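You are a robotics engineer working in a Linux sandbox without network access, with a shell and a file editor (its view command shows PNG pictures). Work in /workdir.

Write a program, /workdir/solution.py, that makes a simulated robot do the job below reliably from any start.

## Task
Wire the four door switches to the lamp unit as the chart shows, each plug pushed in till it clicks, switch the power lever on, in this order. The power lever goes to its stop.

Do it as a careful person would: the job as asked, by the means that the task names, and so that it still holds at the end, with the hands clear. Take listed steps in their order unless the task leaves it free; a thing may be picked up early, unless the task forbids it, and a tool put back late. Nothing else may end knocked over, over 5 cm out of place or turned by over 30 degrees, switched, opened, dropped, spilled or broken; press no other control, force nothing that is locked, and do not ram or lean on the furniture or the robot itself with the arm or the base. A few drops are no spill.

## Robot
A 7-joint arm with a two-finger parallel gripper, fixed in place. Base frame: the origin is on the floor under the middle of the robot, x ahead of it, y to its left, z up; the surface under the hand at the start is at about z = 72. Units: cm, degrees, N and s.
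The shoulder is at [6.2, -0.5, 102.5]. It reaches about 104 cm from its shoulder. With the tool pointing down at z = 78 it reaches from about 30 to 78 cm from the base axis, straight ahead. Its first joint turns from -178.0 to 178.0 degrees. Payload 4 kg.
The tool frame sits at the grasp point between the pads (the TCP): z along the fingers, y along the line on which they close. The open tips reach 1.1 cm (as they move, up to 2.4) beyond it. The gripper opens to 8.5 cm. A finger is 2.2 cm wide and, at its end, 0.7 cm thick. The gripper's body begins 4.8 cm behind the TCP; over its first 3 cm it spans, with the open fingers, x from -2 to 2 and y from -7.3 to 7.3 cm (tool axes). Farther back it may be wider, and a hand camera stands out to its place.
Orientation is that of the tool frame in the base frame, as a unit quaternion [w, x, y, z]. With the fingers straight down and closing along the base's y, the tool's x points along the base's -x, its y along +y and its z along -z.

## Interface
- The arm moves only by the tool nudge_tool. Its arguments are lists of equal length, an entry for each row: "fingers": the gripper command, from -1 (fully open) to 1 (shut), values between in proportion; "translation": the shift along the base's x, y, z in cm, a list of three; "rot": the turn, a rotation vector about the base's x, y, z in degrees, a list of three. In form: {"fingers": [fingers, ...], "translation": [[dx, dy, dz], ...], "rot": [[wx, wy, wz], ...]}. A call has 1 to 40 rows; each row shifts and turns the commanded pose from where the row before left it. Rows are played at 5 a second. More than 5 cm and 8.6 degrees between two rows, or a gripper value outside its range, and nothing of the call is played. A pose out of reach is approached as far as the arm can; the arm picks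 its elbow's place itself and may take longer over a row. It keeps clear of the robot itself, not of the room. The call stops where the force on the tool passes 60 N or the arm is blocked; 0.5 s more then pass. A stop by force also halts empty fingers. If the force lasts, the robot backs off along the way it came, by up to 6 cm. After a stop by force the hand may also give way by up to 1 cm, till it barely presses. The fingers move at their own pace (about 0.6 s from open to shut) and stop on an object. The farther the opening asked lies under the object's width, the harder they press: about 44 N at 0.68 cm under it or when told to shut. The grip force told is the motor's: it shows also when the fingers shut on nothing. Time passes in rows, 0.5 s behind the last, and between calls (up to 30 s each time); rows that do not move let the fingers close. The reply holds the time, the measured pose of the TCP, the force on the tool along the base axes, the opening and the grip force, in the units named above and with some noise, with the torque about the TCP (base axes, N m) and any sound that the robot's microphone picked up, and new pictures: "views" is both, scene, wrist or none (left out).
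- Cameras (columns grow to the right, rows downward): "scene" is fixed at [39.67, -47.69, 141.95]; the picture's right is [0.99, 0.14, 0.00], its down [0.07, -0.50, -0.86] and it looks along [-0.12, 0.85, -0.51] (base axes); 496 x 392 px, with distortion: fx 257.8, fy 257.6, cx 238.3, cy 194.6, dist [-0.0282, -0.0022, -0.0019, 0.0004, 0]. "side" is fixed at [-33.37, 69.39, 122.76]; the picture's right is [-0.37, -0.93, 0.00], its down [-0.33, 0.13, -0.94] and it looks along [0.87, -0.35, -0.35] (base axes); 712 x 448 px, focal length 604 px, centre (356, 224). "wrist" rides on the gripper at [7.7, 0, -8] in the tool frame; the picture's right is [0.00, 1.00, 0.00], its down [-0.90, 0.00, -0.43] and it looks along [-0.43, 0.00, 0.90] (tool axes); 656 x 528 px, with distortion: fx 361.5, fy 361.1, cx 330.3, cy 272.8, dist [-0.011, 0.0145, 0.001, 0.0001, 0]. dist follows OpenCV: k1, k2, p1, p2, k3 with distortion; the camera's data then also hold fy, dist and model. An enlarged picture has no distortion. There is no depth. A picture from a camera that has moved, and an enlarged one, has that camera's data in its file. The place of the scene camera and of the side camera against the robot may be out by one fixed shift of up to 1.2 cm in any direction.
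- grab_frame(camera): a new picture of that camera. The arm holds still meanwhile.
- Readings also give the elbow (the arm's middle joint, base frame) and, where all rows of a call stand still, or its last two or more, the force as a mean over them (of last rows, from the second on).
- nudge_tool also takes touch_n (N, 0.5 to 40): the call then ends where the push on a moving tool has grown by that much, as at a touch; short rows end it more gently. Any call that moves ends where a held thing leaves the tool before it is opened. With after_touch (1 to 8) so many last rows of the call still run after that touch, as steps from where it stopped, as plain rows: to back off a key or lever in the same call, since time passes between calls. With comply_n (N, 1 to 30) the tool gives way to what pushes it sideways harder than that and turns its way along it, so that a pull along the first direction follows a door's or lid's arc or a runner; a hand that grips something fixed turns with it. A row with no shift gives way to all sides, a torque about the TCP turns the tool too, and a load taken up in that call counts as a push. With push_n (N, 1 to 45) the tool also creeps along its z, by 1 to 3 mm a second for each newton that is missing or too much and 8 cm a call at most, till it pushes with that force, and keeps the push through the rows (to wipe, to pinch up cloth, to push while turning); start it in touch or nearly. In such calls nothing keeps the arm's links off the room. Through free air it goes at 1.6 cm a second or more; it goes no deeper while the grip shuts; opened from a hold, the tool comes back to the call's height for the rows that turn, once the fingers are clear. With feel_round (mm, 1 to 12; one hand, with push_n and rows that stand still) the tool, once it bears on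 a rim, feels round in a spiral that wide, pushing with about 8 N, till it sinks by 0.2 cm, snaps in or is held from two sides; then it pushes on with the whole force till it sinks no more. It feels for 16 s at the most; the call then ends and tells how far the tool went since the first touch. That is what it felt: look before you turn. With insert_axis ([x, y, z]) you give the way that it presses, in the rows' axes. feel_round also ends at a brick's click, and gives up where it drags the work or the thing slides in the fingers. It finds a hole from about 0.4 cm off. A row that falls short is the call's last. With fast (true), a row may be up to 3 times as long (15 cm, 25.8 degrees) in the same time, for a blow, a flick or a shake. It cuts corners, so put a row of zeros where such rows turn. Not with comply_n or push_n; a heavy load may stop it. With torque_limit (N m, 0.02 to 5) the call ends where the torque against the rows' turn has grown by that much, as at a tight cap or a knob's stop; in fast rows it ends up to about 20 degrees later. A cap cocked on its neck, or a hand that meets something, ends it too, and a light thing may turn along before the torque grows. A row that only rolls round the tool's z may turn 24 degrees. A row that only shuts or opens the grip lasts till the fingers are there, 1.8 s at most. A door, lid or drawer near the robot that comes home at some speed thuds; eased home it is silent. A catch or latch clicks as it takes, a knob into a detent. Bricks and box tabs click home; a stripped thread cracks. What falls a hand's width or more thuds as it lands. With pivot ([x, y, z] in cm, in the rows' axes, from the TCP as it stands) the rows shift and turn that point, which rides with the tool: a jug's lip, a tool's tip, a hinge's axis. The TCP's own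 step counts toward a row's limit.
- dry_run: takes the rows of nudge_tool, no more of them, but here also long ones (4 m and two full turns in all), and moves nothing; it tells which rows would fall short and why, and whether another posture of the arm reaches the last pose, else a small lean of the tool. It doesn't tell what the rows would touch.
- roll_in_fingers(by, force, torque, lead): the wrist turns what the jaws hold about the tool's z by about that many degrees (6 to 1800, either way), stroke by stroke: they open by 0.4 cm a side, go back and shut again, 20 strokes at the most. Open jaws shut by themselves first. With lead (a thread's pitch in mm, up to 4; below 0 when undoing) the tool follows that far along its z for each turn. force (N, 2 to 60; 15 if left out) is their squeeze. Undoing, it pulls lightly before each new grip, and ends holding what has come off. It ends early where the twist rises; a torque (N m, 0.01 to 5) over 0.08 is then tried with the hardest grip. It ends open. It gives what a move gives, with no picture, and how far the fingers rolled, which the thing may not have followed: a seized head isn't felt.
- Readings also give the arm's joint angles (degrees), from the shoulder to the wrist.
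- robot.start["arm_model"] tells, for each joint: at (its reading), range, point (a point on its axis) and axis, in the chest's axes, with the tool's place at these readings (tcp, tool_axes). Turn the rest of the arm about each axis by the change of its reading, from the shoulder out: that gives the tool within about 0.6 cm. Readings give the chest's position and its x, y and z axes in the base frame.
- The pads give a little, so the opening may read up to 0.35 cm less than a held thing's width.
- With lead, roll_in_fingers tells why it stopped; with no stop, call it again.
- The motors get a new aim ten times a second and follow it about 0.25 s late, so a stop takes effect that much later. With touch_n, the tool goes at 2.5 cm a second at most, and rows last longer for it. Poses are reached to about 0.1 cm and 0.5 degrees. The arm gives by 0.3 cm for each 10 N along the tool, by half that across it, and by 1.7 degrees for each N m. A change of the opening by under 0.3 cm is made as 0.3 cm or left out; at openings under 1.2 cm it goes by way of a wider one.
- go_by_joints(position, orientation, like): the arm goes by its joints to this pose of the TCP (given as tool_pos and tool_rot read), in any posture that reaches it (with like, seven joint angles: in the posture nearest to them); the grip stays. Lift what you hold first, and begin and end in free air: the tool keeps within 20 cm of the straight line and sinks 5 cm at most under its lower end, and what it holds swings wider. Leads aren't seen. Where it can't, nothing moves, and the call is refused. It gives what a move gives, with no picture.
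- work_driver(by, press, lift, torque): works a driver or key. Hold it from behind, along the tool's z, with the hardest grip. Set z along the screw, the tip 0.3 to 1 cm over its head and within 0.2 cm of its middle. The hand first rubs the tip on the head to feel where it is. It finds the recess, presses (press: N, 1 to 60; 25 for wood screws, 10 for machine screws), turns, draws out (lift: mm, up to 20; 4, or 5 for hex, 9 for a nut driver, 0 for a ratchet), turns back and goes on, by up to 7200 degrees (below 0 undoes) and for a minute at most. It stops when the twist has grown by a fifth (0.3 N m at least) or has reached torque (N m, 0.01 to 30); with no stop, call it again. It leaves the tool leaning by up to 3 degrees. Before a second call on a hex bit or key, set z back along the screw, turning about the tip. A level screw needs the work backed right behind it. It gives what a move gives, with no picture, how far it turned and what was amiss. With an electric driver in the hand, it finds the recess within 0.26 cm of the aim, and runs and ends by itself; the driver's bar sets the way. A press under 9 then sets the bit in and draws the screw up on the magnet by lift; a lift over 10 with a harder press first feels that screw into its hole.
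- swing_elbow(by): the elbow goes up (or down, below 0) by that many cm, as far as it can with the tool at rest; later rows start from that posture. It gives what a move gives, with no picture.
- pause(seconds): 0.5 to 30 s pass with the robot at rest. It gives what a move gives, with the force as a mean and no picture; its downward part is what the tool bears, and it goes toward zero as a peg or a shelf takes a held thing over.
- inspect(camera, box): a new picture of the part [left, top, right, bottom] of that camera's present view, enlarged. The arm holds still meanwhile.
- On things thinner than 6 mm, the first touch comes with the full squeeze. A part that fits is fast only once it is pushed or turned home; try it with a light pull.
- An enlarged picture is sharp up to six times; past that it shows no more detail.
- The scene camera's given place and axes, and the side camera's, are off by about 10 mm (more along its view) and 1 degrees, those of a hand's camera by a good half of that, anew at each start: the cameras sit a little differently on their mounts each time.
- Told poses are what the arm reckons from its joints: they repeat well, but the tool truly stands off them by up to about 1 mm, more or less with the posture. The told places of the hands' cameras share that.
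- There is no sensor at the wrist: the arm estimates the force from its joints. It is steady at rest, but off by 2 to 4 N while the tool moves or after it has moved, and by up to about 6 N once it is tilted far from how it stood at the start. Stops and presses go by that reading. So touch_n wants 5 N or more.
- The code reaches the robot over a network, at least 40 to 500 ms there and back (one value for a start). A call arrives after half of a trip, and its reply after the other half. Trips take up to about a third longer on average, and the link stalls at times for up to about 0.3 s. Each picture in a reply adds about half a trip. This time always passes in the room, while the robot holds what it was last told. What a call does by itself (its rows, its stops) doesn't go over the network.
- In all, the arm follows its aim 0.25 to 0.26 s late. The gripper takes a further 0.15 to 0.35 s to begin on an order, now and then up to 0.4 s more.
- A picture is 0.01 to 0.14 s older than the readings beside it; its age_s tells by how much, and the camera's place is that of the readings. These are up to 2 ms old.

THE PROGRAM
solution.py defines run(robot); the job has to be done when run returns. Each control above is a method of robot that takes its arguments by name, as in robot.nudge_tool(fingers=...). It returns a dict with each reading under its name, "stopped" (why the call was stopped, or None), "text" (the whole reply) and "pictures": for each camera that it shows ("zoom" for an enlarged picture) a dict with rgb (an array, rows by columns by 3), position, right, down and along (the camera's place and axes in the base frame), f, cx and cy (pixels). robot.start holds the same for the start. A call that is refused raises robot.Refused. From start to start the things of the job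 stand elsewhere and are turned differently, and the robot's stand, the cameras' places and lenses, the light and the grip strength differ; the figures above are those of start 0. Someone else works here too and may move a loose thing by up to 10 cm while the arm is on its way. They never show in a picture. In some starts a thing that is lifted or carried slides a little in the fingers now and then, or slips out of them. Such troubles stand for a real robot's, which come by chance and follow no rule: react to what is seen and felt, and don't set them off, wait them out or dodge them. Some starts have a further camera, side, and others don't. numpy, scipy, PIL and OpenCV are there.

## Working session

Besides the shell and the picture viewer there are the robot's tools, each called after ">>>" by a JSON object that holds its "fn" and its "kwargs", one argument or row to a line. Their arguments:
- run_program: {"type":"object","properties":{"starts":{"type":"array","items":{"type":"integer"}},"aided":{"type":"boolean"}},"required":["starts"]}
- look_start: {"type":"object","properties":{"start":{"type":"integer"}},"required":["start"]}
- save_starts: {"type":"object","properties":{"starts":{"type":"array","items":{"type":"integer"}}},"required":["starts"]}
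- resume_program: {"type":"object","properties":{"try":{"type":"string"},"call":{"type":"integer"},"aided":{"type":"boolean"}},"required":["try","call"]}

Start 0 reads:
t: 0.0
tool_pos: [39.72, 23.11, 110.29]
tool_rot: [0.0, 0.0, 1.0, 0.001]
ft_force: [0.0, 0.0, 0.0]
moment: [0.0, 0.0, 0.0]
grip_width: 8.53
grasp_force: 0.0
joint angles: [16.4, 14.7, -24.0, 80.3, 5.9, 86.2, 139.9]
elbow: [16.18, 2.39, 143.21]
chest position: [-0.02, -0.01, 102.47]
chest axes: [[1.0, -0.0002, 0.0], [0.0002, 1.0, 0.0], [0.0, 0.0, 1.0]]
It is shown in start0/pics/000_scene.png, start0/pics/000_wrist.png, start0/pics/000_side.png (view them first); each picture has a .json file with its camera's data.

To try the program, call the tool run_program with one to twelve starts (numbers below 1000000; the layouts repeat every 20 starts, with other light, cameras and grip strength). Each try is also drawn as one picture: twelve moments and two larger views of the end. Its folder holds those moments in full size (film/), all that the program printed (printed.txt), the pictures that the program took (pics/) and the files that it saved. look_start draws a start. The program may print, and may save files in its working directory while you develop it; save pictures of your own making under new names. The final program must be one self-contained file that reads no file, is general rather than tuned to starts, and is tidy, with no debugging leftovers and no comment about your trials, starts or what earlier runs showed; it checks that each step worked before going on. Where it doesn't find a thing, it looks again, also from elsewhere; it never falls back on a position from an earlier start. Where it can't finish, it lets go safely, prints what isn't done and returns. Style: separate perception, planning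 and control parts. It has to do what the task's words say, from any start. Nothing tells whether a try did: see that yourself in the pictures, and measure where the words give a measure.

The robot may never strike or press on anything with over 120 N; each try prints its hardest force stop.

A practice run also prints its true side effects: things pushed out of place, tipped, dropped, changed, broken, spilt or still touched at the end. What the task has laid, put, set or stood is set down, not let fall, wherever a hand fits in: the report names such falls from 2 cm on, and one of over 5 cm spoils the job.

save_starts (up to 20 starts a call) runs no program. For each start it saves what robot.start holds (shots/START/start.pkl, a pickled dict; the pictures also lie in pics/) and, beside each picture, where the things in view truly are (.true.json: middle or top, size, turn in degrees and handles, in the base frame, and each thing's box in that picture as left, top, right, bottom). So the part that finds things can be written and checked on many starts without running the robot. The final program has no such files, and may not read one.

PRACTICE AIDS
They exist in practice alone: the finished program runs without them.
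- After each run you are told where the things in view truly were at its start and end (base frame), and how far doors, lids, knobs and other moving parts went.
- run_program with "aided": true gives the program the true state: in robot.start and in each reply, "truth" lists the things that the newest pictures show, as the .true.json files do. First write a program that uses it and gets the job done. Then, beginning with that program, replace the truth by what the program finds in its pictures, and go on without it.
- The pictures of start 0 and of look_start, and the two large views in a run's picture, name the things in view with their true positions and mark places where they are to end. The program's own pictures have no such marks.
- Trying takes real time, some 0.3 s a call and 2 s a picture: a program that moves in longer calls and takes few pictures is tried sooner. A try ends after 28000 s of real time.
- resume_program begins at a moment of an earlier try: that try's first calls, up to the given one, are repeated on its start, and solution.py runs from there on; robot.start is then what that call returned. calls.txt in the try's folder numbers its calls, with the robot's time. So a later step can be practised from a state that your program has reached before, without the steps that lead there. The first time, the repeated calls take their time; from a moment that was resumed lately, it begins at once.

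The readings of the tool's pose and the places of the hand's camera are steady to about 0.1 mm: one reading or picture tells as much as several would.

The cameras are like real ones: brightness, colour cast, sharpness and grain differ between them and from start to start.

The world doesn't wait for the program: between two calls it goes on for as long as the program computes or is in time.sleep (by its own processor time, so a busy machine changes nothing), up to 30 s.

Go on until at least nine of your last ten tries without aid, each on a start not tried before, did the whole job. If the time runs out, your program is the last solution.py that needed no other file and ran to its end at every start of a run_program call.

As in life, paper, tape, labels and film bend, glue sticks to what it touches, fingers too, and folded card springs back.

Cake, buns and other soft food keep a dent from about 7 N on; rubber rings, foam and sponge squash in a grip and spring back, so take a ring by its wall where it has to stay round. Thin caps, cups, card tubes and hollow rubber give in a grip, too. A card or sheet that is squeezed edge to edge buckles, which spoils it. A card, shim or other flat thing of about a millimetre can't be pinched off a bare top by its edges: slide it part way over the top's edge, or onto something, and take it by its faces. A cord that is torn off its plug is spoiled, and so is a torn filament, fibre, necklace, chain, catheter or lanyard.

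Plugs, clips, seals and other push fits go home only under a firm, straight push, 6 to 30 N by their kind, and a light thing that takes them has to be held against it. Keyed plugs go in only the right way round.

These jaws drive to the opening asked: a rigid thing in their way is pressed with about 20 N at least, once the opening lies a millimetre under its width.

```bash
cd /workdir; ls -laR . | head -50; cat start0/pics/*.json; nproc; free -g; python3 -V
```

```text
.:
total 16
drwxr-xr-x  4 agent agent 4096 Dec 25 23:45 .
drwxr-xr-x 22 root  root  4096 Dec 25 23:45 ..
drwxr-xr-x  2 agent agent 4096 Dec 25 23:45 pics
drwxr-xr-x  3 agent agent 4096 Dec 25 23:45 start0

./pics:
total 8
drwxr-xr-x 2 agent agent 4096 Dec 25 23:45 .
drwxr-xr-x 4 agent agent 4096 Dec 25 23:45 ..

./start0:
total 12
drwxr-xr-x 3 agent agent 4096 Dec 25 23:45 .
drwxr-xr-x 4 agent agent 4096 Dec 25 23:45 ..
drwxr-xr-x 2 agent agent 4096 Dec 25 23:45 pics

./start0/pics:
total 1308
drwxr-xr-x 2 agent agent   4096 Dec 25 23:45 .
drwxr-xr-x 3 agent agent   4096 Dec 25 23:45 ..
-rw-r--r-- 1 agent agent    274 Jan  1  1970 000_scene.json
-rw-r--r-- 1 agent agent 310721 Jan  1  1970 000_scene.png
-rw-r--r-- 1 agent agent    196 Jan  1  1970 000_side.json
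-rw-r--r-- 1 agent agent 463475 Jan  1  1970 000_side.png
-rw-r--r-- 1 agent agent    263 Jan  1  1970 000_wrist.json
-rw-r--r-- 1 agent agent 537961 Jan  1  1970 000_wrist.png
{"position": [39.67, -47.69, 141.95], "right": [0.9899, 0.1415, 0.0], "down": [0.0717, -0.502, -0.8619], "along": [-0.1219, 0.8532, -0.5071], "f": 257.8, "cx": 238.3, "cy": 194.6, "fy": 257.6, "dist": [-0.0282, -0.0022, -0.0019, 0.0004, 0], "model": "radial", "age_s": 0.07}{"position": [-33.37, 69.39, 122.76], "right": [-0.3704, -0.9289, 0.0], "down": [-0.3254, 0.1298, -0.9366], "along": [0.87, -0.3469, -0.3504], "f": 604.3, "cx": 356.0, "cy": 224.0, "age_s": 0.056}{"position": [31.97, 23.1, 118.35], "right": [0.0001, 1.0, 0.0002], "down": [0.9033, -0.0002, 0.429], "along": [0.429, 0.0, -0.9033], "f": 361.5, "cx": 330.3, "cy": 272.8, "fy": 361.1, "dist": [-0.011, 0.0145, 0.001, 0.0001, 0], "model": "radial", "age_s": 0.044}2
               total        used        free      shared  buff/cache   available
Mem:               3           0           3           0           0           3
Swap:              0           0           0
Python 3.13.15
```

View /workdir/start0/pics/000_scene.png

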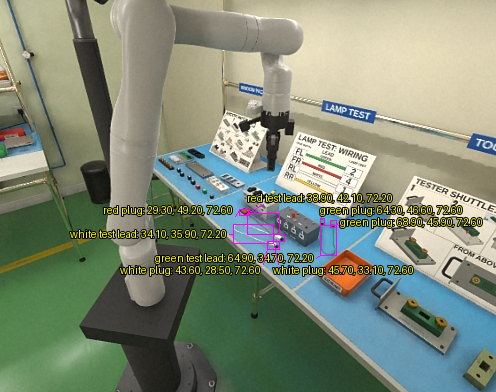

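View /workdir/start0/pics/000_wrist.png

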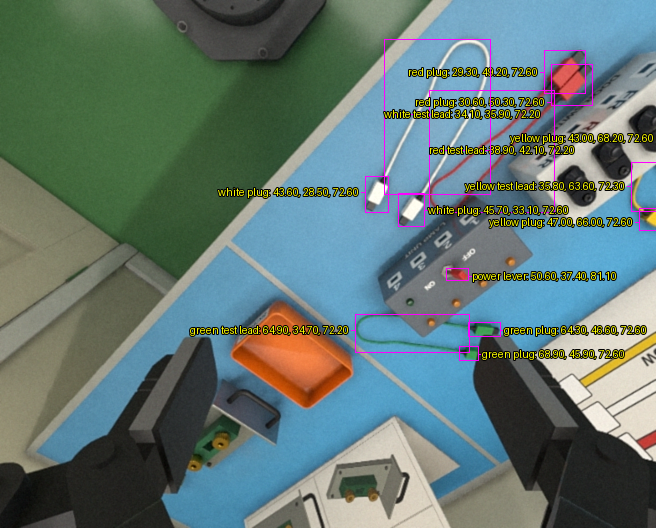

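View /workdir/start0/pics/000_side.png

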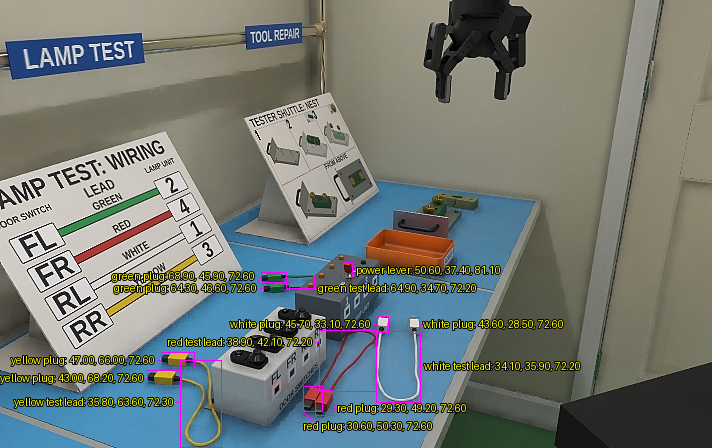

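>>> {"fn": "save_starts", "kwargs": {
  "starts": [0,1,2,3,4,5,6,7,8,9,10,11,12,13,14,15,16,17,18,19]
}}

```text
shots/0: start.pkl, pics/000_scene.true.json, pics/000_wrist.true.json, pics/000_side.true.json
shots/1: start.pkl, pics/000_scene.true.json, pics/000_wrist.true.json, pics/000_side.true.json
shots/2: start.pkl, pics/000_scene.true.json, pics/000_wrist.true.json, pics/000_side.true.json
shots/3: start.pkl, pics/000_scene.true.json, pics/000_wrist.true.json, pics/000_side.true.json
shots/4: start.pkl, pics/000_scene.true.json, pics/000_wrist.true.json, pics/000_side.true.json
shots/5: start.pkl, pics/000_scene.true.json, pics/000_wrist.true.json, pics/000_side.true.json
shots/6: start.pkl, pics/000_scene.true.json, pics/000_wrist.true.json, pics/000_side.true.json
shots/7: start.pkl, pics/000_scene.true.json, pics/000_wrist.true.json, pics/000_side.true.json
shots/8: start.pkl, pics/000_scene.true.json, pics/000_wrist.true.json, pics/000_side.true.json
shots/9: start.pkl, pics/000_scene.true.json, pics/000_wrist.true.json, pics/000_side.true.json
shots/10: start.pkl, pics/000_scene.true.json, pics/000_wrist.true.json, pics/000_side.true.json
shots/11: start.pkl, pics/000_scene.true.json, pics/000_wrist.true.json, pics/000_side.true.json
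shots/12: start.pkl, pics/000_scene.true.json, pics/000_wrist.true.json, pics/000_side.true.json
shots/13: start.pkl, pics/000_scene.true.json, pics/000_wrist.true.json, pics/000_side.true.json
shots/14: start.pkl, pics/000_scene.true.json, pics/000_wrist.true.json, pics/000_side.true.json
shots/15: start.pkl, pics/000_scene.true.json, pics/000_wrist.true.json, pics/000_side.true.json
shots/16: start.pkl, pics/000_scene.true.json, pics/000_wrist.true.json, pics/000_side.true.json
shots/17: start.pkl, pics/000_scene.true.json, pics/000_wrist.true.json, pics/000_side.true.json
shots/18: start.pkl, pics/000_scene.true.json, pics/000_wrist.true.json, pics/000_side.true.json
shots/19: start.pkl, pics/000_scene.true.json, pics/000_wrist.true.json, pics/000_side.true.json
```

```bash
cd /workdir; ls -R shots/0; cat shots/0/pics/000_scene.true.json; echo; cat shots/0/pics/000_wrist.true.json; echo; cat shots/0/pics/000_side.true.json; python3 -c "
import pickle
s=pickle.load(open('shots/0/start.pkl','rb'))
for k,v in s.items():
    if k=='pictures':
        for c,p in v.items(): print(c,{a:(b if a!='rgb' else b.shape) for a,b in p.items()})
    else: print(k,':',v)
"; pip list 2>/dev/null
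```

```text
shots/0:
pics
start.pkl

shots/0/pics:
000_scene.json
000_scene.png
000_scene.true.json
000_side.json
000_side.png
000_side.true.json
000_wrist.json
000_wrist.png
000_wrist.true.json
{"time_s": 0.0, "things": [{"name": "green test lead", "centre": [64.9, 34.7, 72.2], "corners": [[63.9, 44.0, 72.6], [62.4, 27.6, 72.2], [65.7, 27.1, 72.2], [68.5, 43.3, 72.6]], "top_z": 72.6, "box": [320, 225, 336, 255]}, {"name": "green plug", "centre": [64.3, 46.6, 72.6], "size": [1.6, 1.3, 3.8], "yaw": -9.0, "tilt": 90, "foot_top_z": [72.0, 73.3], "box": [320, 218, 324, 225]}, {"name": "green plug", "centre": [68.9, 45.9, 72.6], "size": [1.6, 1.3, 3.8], "yaw": -9.0, "tilt": 90, "foot_top_z": [72.0, 73.3], "box": [330, 220, 336, 227]}, {"name": "red test lead", "centre": [38.9, 42.1, 72.2], "corners": [[32.7, 48.7, 72.6], [31.4, 47.6, 72.6], [43.3, 35.7, 72.2], [45.6, 38.0, 72.2]], "top_z": 72.6, "box": [247, 213, 279, 234]}, {"name": "red plug", "centre": [29.3, 49.2, 72.6], "size": [1.6, 1.3, 3.8], "yaw": 52.0, "tilt": 90, "foot_top_z": [72.0, 73.3], "box": [239, 209, 248, 215]}, {"name": "red plug", "centre": [30.6, 50.3, 72.6], "size": [1.6, 1.3, 3.8], "yaw": 52.0, "tilt": 90, "foot_top_z": [72.0, 73.3]}, {"name": "white test lead", "centre": [34.1, 35.9, 72.2], "corners": [[28.1, 40.3, 72.2], [26.9, 36.8, 72.2], [41.2, 29.6, 72.6], [43.4, 34.4, 72.6]], "top_z": 72.6, "box": [233, 224, 273, 243]}, {"name": "white plug", "centre": [45.7, 33.1, 72.6], "size": [1.6, 1.3, 3.8], "yaw": -121.0, "tilt": 90, "foot_top_z": [72.0, 73.3], "box": [273, 234, 284, 241]}, {"name": "white plug", "centre": [43.6, 28.5, 72.6], "size": [1.6, 1.3, 3.8], "yaw": -114.0, "tilt": 90, "foot_top_z": [72.0, 73.3], "box": [267, 241, 279, 249]}, {"name": "yellow test lead", "centre": [35.8, 63.6, 72.3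], "corners": [[28.2, 65.9, 72.2], [28.1, 63.4, 72.2], [44.7, 62.4, 72.4], [45.8, 63.7, 72.6]], "top_z": 72.6}, {"name": "yellow plug", "centre": [43.0, 68.2, 72.6], "size": [1.6, 1.3, 3.8], "yaw": -29.0, "tilt": 90, "foot_top_z": [72.0, 73.3]}, {"name": "yellow plug", "centre": [47.0, 66.0, 72.6], "size": [1.6, 1.3, 3.8], "yaw": -29.0, "tilt": 90, "foot_top_z": [72.0, 73.3]}, {"name": "power lever", "centre": [50.6, 37.4, 81.1], "handles": [[50.5, 37.5, 81.4]], "moves": "turns", "axis": [0.71, 0.71, 0.0], "pivot": [51.1, 36.9, 79.4], "now": -22.0, "shut_open": [-22.0, 22.0]}]}
{"time_s": 0.0, "things": [{"name": "green test lead", "centre": [64.9, 34.7, 72.2], "corners": [[63.9, 44.0, 72.6], [62.4, 27.6, 72.2], [65.7, 27.1, 72.2], [68.5, 43.3, 72.6]], "top_z": 72.6, "box": [355, 314, 469, 352]}, {"name": "green plug", "centre": [64.3, 46.6, 72.6], "size": [1.6, 1.3, 3.8], "yaw": -9.0, "tilt": 90, "foot_top_z": [72.0, 73.3], "box": [468, 322, 500, 336]}, {"name": "green plug", "centre": [68.9, 45.9, 72.6], "size": [1.6, 1.3, 3.8], "yaw": -9.0, "tilt": 90, "foot_top_z": [72.0, 73.3], "box": [459, 346, 478, 360]}, {"name": "red test lead", "centre": [38.9, 42.1, 72.2], "corners": [[32.7, 48.7, 72.6], [31.4, 47.6, 72.6], [43.3, 35.7, 72.2], [45.6, 38.0, 72.2]], "top_z": 72.6, "box": [429, 90, 554, 212]}, {"name": "red plug", "centre": [29.3, 49.2, 72.6], "size": [1.6, 1.3, 3.8], "yaw": 52.0, "tilt": 90, "foot_top_z": [72.0, 73.3], "box": [544, 50, 585, 93]}, {"name": "red plug", "centre": [30.6, 50.3, 72.6], "size": [1.6, 1.3, 3.8], "yaw": 52.0, "tilt": 90, "foot_top_z": [72.0, 73.3], "box": [551, 64, 592, 105]}, {"name": "white test lead", "centre": [34.1, 35.9, 72.2], "corners": [[28.1, 40.3, 72.2], [26.9, 36.8, 72.2], [41.2, 29.6, 72.6], [43.4, 34.4, 72.6]], "top_z": 72.6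, "box": [384, 39, 490, 194]}, {"name": "white plug", "centre": [45.7, 33.1, 72.6], "size": [1.6, 1.3, 3.8], "yaw": -121.0, "tilt": 90, "foot_top_z": [72.0, 73.3], "box": [398, 193, 424, 226]}, {"name": "white plug", "centre": [43.6, 28.5, 72.6], "size": [1.6, 1.3, 3.8], "yaw": -114.0, "tilt": 90, "foot_top_z": [72.0, 73.3], "box": [365, 176, 388, 212]}, {"name": "yellow test lead", "centre": [35.8, 63.6, 72.3], "corners": [[28.2, 65.9, 72.2], [28.1, 63.4, 72.2], [44.7, 62.4, 72.4], [45.8, 63.7, 72.6]], "top_z": 72.6, "box": [631, 162, 673, 211]}, {"name": "yellow plug", "centre": [43.0, 68.2, 72.6], "size": [1.6, 1.3, 3.8], "yaw": -29.0, "tilt": 90, "foot_top_z": [72.0, 73.3], "box": [669, 180, 673, 190]}, {"name": "yellow plug", "centre": [47.0, 66.0, 72.6], "size": [1.6, 1.3, 3.8], "yaw": -29.0, "tilt": 90, "foot_top_z": [72.0, 73.3], "box": [639, 208, 672, 230]}, {"name": "power lever", "centre": [50.6, 37.4, 81.1], "handles": [[50.5, 37.5, 81.4]], "moves": "turns", "axis": [0.71, 0.71, 0.0], "pivot": [51.1, 36.9, 79.4], "now": -22.0, "shut_open": [-22.0, 22.0], "box": [446, 268, 468, 280]}]}
{"time_s": 0.0, "things": [{"name": "green test lead", "centre": [64.9, 34.7, 72.2], "corners": [[63.9, 44.0, 72.6], [62.4, 27.6, 72.2], [65.7, 27.1, 72.2], [68.5, 43.3, 72.6]], "top_z": 72.6, "box": [286, 275, 314, 288]}, {"name": "green plug", "centre": [64.3, 46.6, 72.6], "size": [1.6, 1.3, 3.8], "yaw": -9.0, "tilt": 90, "foot_top_z": [72.0, 73.3], "box": [263, 282, 289, 293]}, {"name": "green plug", "centre": [68.9, 45.9, 72.6], "size": [1.6, 1.3, 3.8], "yaw": -9.0, "tilt": 90, "foot_top_z": [72.0, 73.3], "box": [261, 272, 286, 282]}, {"name": "red test lead", "centre": [38.9, 42.1, 72.2], "corners": [[32.7, 48.7, 72.6], [31.4, 47.6, 72.6], [43.3, 35.7, 72.2], [45.6, 38.0, 72.2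]], "top_z": 72.6, "box": [319, 330, 376, 391]}, {"name": "red plug", "centre": [29.3, 49.2, 72.6], "size": [1.6, 1.3, 3.8], "yaw": 52.0, "tilt": 90, "foot_top_z": [72.0, 73.3], "box": [315, 390, 333, 415]}, {"name": "red plug", "centre": [30.6, 50.3, 72.6], "size": [1.6, 1.3, 3.8], "yaw": 52.0, "tilt": 90, "foot_top_z": [72.0, 73.3], "box": [303, 386, 322, 411]}, {"name": "white test lead", "centre": [34.1, 35.9, 72.2], "corners": [[28.1, 40.3, 72.2], [26.9, 36.8, 72.2], [41.2, 29.6, 72.6], [43.4, 34.4, 72.6]], "top_z": 72.6, "box": [376, 331, 420, 402]}, {"name": "white plug", "centre": [45.7, 33.1, 72.6], "size": [1.6, 1.3, 3.8], "yaw": -121.0, "tilt": 90, "foot_top_z": [72.0, 73.3], "box": [377, 316, 388, 332]}, {"name": "white plug", "centre": [43.6, 28.5, 72.6], "size": [1.6, 1.3, 3.8], "yaw": -114.0, "tilt": 90, "foot_top_z": [72.0, 73.3], "box": [409, 317, 419, 333]}, {"name": "yellow test lead", "centre": [35.8, 63.6, 72.3], "corners": [[28.2, 65.9, 72.2], [28.1, 63.4, 72.2], [44.7, 62.4, 72.4], [45.8, 63.7, 72.6]], "top_z": 72.6, "box": [180, 360, 221, 447]}, {"name": "yellow plug", "centre": [43.0, 68.2, 72.6], "size": [1.6, 1.3, 3.8], "yaw": -29.0, "tilt": 90, "foot_top_z": [72.0, 73.3], "box": [147, 370, 181, 385]}, {"name": "yellow plug", "centre": [47.0, 66.0, 72.6], "size": [1.6, 1.3, 3.8], "yaw": -29.0, "tilt": 90, "foot_top_z": [72.0, 73.3], "box": [161, 352, 194, 367]}, {"name": "power lever", "centre": [50.6, 37.4, 81.1], "handles": [[50.5, 37.5, 81.4]], "moves": "turns", "axis": [0.71, 0.71, 0.0], "pivot": [51.1, 36.9, 79.4], "now": -22.0, "shut_open": [-22.0, 22.0], "box": [343, 262, 352, 277]}]}stopped : None
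text : t: 0.0
tool_pos: [39.72, 23.11, 110.29]
tool_rot: [0.0, 0.0, 1.0, 0.001]
ft_force: [0.0, 0.0, 0.0]
moment: [0.0, 0.0, 0.0]
grip_width: 8.53
grasp_force: 0.0
joint angles: [16.4, 14.7, -24.0, 80.3, 5.9, 86.2, 139.9]
elbow: [16.18, 2.39, 143.21]
chest position: [-0.02, -0.01, 102.47]
chest axes: [[1.0, -0.0002, 0.0], [0.0002, 1.0, 0.0], [0.0, 0.0, 1.0]]
t : 0.0
tool_pos : [39.72, 23.11, 110.29]
tool_rot : [0.0, 0.0, 1.0, 0.001]
ft_force : [0.0, 0.0, 0.0]
moment : [0.0, 0.0, 0.0]
grip_width : 8.53
grasp_force : 0.0
joint angles : [16.4, 14.7, -24.0, 80.3, 5.9, 86.2, 139.9]
elbow : [16.18, 2.39, 143.21]
chest position : [-0.02, -0.01, 102.47]
chest axes : [[1.0, -0.0002, 0.0], [0.0002, 1.0, 0.0], [0.0, 0.0, 1.0]]
scene {'position': array([ 39.67, -47.69, 141.95]), 'right': array([0.9899, 0.1415, 0.    ]), 'down': array([ 0.0717, -0.502 , -0.8619]), 'along': array([-0.1219,  0.8532, -0.5071]), 'f': 257.8, 'cx': 238.3, 'cy': 194.6, 'fy': 257.6, 'dist': array([-0.0282, -0.0022, -0.0019,  0.0004,  0.    ]), 'model': 'radial', 'age_s': 0.07, 'rgb': (392, 496, 3)}
wrist {'position': array([ 31.97,  23.1 , 118.35]), 'right': array([1.e-04, 1.e+00, 2.e-04]), 'down': array([ 9.033e-01, -2.000e-04,  4.290e-01]), 'along': array([ 0.429 ,  0.    , -0.9033]), 'f': 361.5, 'cx': 330.3, 'cy': 272.8, 'fy': 361.1, 'dist': array([-0.011 ,  0.0145,  0.001 ,  0.0001,  0.    ]), 'model': 'radial', 'age_s': 0.044, 'rgb': (528, 656, 3)}
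side {'position': array([-33.37,  69.39, 122.76]), 'right': array([-0.3704, -0.9289,  0.    ]), 'down': array([-0.3254,  0.1298, -0.9366]), 'along': array([ 0.87  , -0.3469, -0.3504]), 'f': 604.3, 'cx': 356.0, 'cy': 224.0, 'age_s': 0.056, 'rgb': (448, 712, 3)}
arm_model : {'at': [16.36, 14.7, -24.04, 80.33, 5.87, 86.18, 139.89], 'range': [[-175.0, 175.0], [-126.0, 126.0], [-175.0, 175.0], [2.0, 145.0], [-175.0, 175.0], [-117.0, 117.0], [-175.0, 175.0]], 'point': [[6.0, 0.0, -12.84], [6.15, -0.52, 0.0], [11.45, 0.38, 20.35], [16.17, 2.37, 40.76], [31.67, 16.25, 39.46], [39.75, 23.07, 38.76], [39.73, 23.11, 22.01]], 'axis': [[0.0, 0.0, 1.0], [-0.2816, 0.9595, 0.0], [-0.2435, -0.0715, -0.9673], [-0.6353, 0.7653, 0.1034], [-0.7633, -0.6426, 0.066], [-0.644, 0.765, 0.0013], [0.0004, -0.0015, 1.0]], 'slides': [False, False, False, False, False, False, False], 'tcp': [39.73, 23.13, 7.81], 'tool_axes': [[-1.0, 0.0004, 0.0004], [0.0004, 1.0, 0.0015], [-0.0004, 0.0015, -1.0]]}
```

```bash
cd /workdir; mkdir -p dev; python3 -c "
import pickle, numpy as np, cv2
for g in range(5):
  rows=[]
  for i in range(g*4,g*4+4):
    s=pickle.load(open(f'shots/{i}/start.pkl','rb'))
    ims=[]
    for c in ['scene','wrist','side']:
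        if c in s['pictures']:
            im=s['pictures'][c]['rgb']; 
            im=cv2.resize(im,(int(im.shape[1]*420/im.shape[0]),420))
        else: im=np.zeros((420,667,3),np.uint8)
        ims.append(im)
    r=np.hstack(ims); r=cv2.resize(r,(1720,420)); cv2.putText(r,str(i),(10,30),0,1,(255,0,0),2); rows.append(r)
    print(i,s['tool_pos'],s['tool_rot'],s['joint angles'],s['chest position'],[(c,p['rgb'].shape,p['f'],p['position'].tolist()) for c,p in s['pictures'].items()])
  cv2.imwrite(f'dev/m{g}.png',np.vstack(rows)[...,::-1])
"; python3 -c "import numpy,scipy,cv2,PIL;print(numpy.__version__,scipy.__version__,cv2.__version__,PIL.__version__)"; fc-list | head; find / -name "*.ttf" 2>/dev/null | head
```

```text
0 [39.72, 23.11, 110.29] [0.0, 0.0, 1.0, 0.001] [16.4, 14.7, -24.0, 80.3, 5.9, 86.2, 139.9] [-0.02, -0.01, 102.47] [('scene', (392, 496, 3), 257.8, [39.67, -47.69, 141.95]), ('wrist', (528, 656, 3), 361.5, [31.97, 23.1, 118.35]), ('side', (448, 712, 3), 604.3, [-33.37, 69.39, 122.76])]
1 [24.8, 41.39, 105.89] [0.0, -0.001, 1.0, -0.001] [67.2, 20.1, 2.6, 79.3, -0.9, 80.7, 115.5] [0.01, -0.02, 102.5] [('scene', (392, 496, 3), 268.2, [38.98, -47.79, 142.14]), ('wrist', (528, 656, 3), 361.5, [17.09, 41.36, 113.94]), ('side', (448, 712, 3), 615.4, [-49.02, 72.65, 107.74])]
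2 [5.35, 37.26, 111.64] [0.0, 0.0, 1.0, 0.001] [90.0, 8.0, -0.9, 84.8, 0.1, 87.1, 89.1] [0.0, -0.01, 102.47] [('scene', (392, 496, 3), 199.1, [21.61, 64.26, 140.75]), ('wrist', (528, 656, 3), 361.5, [-2.27, 37.27, 119.72]), ('side', (448, 712, 3), 615.4, [-38.44, 32.11, 114.77])]
3 [39.39, 23.69, 109.88] [0.0, 0.0, 1.0, 0.001] [16.9, 14.9, -24.5, 80.9, 6.1, 85.5, 138.8] [-0.02, -0.01, 102.48] [('scene', (392, 496, 3), 199.1, [23.26, 49.09, 125.11]), ('wrist', (528, 656, 3), 361.5, [31.75, 23.65, 117.95]), ('side', (448, 712, 3), 615.4, [50.03, -48.81, 122.74])]
4 [41.25, 9.89, 111.39] [0.001, 0.001, 1.0, 0.0] [-39.2, 22.8, -80.4, 84.9, 22.5, 91.0, 140.0] [0.01, 0.0, 102.48] [('scene', (392, 496, 3), 216.3, [6.47, 49.39, 141.61]), ('wrist', (528, 656, 3), 361.5, [33.48, 9.86, 119.44]), ('side', (448, 712, 3), 615.4, [-52.5, 36.3, 111.16])]
5 [37.22, 5.52, 113.62] [0.0, 0.001, 1.0, 0.0] [116.1, -27.3, 70.9, 91.1, 25.9, 97.6, 136.2] [0.01, 0.01, 102.47] [('scene', (392, 496, 3), 223.4, [40.13, -63.13, 141.38]), ('wrist', (528, 656, 3), 361.5, [29.56, 5.57, 121.67]), ('side', (448, 712, 3), 606.3, [-44.08, 50.18, 109.82])]
6 [13.54, 35.09, 116.35] [0.0, 0.0, 1.0, 0.0] [77.0, 6.3, -0.8, 78.2, 0.1, 95.5, 102.2] [0.02, -0.01, 102.47] [('scene', (392, 496, 3), 199.1, [6.4, 63.57, 125.5]), ('wrist', (528, 656, 3), 361.5, [5.86, 35.06, 124.38]), ('side', (448, 712, 3), 482.2, [23.88, 40.77, 180.89])]
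7 [42.32, 3.7, 110.75] [0.0, 0.001, 1.0, 0.001] [-49.9, 30.4, -91.3, 86.0, 30.4, 94.1, 140.6] [0.0, 0.01, 102.48] [('scene', (392, 496, 3), 223.5, [23.22, 64.02, 141.11]), ('wrist', (528, 656, 3), 361.5, [34.63, 3.78, 118.8]), ('side', (448, 712, 3), 606.6, [72.07, -34.22, 117.61])]
8 [45.45, -6.9, 113.49] [0.0, 0.001, 1.0, -0.001] [43.1, 31.1, 94.4, 78.5, -31.8, 102.1, -135.4] [-0.0, -0.03, 102.48] [('scene', (392, 496, 3), 224.6, [6.18, 63.24, 142.12]), ('wrist', (528, 656, 3), 361.5, [37.8, -6.89, 121.53]), ('side', (448, 712, 3), 520.9, [57.18, 2.15, 178.21])]
9 [39.73, -23.2, 110.02] [0.0, -0.002, 1.0, 0.002] [-18.1, 13.3, 22.1, 81.9, -5.2, 85.9, -139.8] [-0.01, -0.01, 102.47] [('scene', (392, 496, 3), 261.0, [23.15, 48.38, 141.49]), ('wrist', (528, 656, 3), 361.5, [31.99, -23.22, 118.09]), ('side', (448, 712, 3), 615.4, [21.49, -63.91, 119.59])]
10 [34.29, 30.65, 111.03] [0.0, 0.0, 1.0, 0.0] [48.0, 14.1, 1.2, 78.2, -0.3, 87.6, 133.2] [-0.01, -0.01, 102.48] [('scene', (392, 496, 3), 223.6, [5.21, 63.81, 140.91]), ('wrist', (528, 656, 3), 361.5, [26.62, 30.68, 119.09]), ('side', (448, 712, 3), 538.7, [25.08, 59.82, 180.99])]
11 [45.08, 10.86, 111.19] [0.002, 0.001, 1.0, 0.0] [-20.2, 18.8, -51.1, 78.9, 14.6, 88.9, 150.3] [-0.02, 0.0, 102.47] [('scene', (392, 496, 3), 250.6, [21.52, -47.93, 142.12]), ('wrist', (528, 656, 3), 361.5, [37.42, 10.92, 119.17]), ('side', (448, 712, 3), 602.4, [49.92, -40.44, 116.62])]
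12 [41.12, 20.5, 110.73] [0.0, 0.0, 1.0, 0.0] [16.8, 13.7, -17.7, 80.1, 4.1, 86.8, 145.8] [0.01, -0.0, 102.48] [('scene', (392, 496, 3), 199.1, [23.5, 64.01, 125.3]), ('wrist', (528, 656, 3), 361.5, [33.45, 20.45, 118.82]), ('side', (448, 712, 3), 596.7, [-42.95, 60.57, 108.03])]
13 [26.48, 26.74, 113.76] [0.0, 0.001, 1.0, 0.0] [49.7, 3.1, -2.8, 86.5, 0.1, 90.3, 127.5] [-0.0, -0.01, 102.49] [('scene', (392, 496, 3), 263.7, [22.94, -48.23, 141.51]), ('wrist', (528, 656, 3), 361.5, [18.85, 26.71, 121.81]), ('side', (448, 712, 3), 600.6, [42.0, 98.9, 108.16])]
14 [14.03, 42.31, 105.86] [0.0, 0.0, 1.0, 0.0] [79.2, 16.8, 0.1, 84.1, 0.0, 79.1, 100.9] [0.01, 0.02, 102.48] [('scene', (392, 496, 3), 213.8, [39.69, 49.79, 140.65]), ('wrist', (528, 656, 3), 361.5, [6.34, 42.27, 113.92]), ('side', (448, 712, 3), 470.9, [27.41, 29.63, 175.58])]
15 [31.66, 31.32, 109.77] [0.0, 0.001, 1.0, 0.0] [50.3, 12.6, -0.3, 82.5, 0.0, 84.9, 129.4] [0.01, 0.01, 102.48] [('scene', (392, 496, 3), 245.5, [6.67, 63.77, 125.58]), ('wrist', (528, 656, 3), 361.5, [23.94, 31.34, 117.8]), ('side', (448, 712, 3), 580.8, [45.13, 29.54, 181.67])]
16 [22.18, 39.88, 107.61] [-0.001, 0.0, 1.0, 0.0] [66.6, 16.5, -1.4, 81.3, 0.3, 82.2, 111.9] [0.01, 0.01, 102.47] [('scene', (392, 496, 3), 215.9, [39.17, -62.7, 142.16]), ('wrist', (528, 656, 3), 361.5, [14.48, 39.91, 115.67]), ('side', (448, 712, 3), 557.0, [28.71, 16.57, 183.67])]
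17 [34.91, 14.16, 115.36] [0.001, 0.0, 1.0, 0.001] [13.9, 1.4, -12.3, 85.4, 0.3, 93.1, 153.8] [-0.0, 0.0, 102.51] [('scene', (392, 496, 3), 217.8, [6.31, 48.86, 141.24]), ('wrist', (528, 656, 3), 361.5, [27.15, 14.17, 123.39]), ('side', (448, 712, 3), 549.9, [17.87, 44.25, 175.08])]
18 [10.26, 36.22, 114.93] [0.0, -0.001, 1.0, 0.0] [84.0, 6.9, 1.0, 80.1, -0.2, 93.0, 97.2] [0.01, -0.02, 102.5] [('scene', (392, 496, 3), 199.1, [39.53, 63.92, 140.89]), ('wrist', (528, 656, 3), 361.5, [2.6, 36.18, 122.98]), ('side', (448, 712, 3), 615.4, [-42.06, 34.61, 120.41])]
19 [16.1, 34.0, 114.88] [0.0, 0.0, 1.0, 0.0] [73.4, 5.6, 0.1, 81.7, 0.0, 92.7, 106.7] [-0.01, 0.01, 102.48] [('scene', (392, 496, 3), 232.6, [38.92, 49.55, 140.89]), ('wrist', (528, 656, 3), 361.5, [8.46, 34.07, 122.96]), ('side', (448, 712, 3), 544.7, [6.61, 52.16, 176.81])]
2.3.5 1.16.1 4.12.0 12.3.0
```

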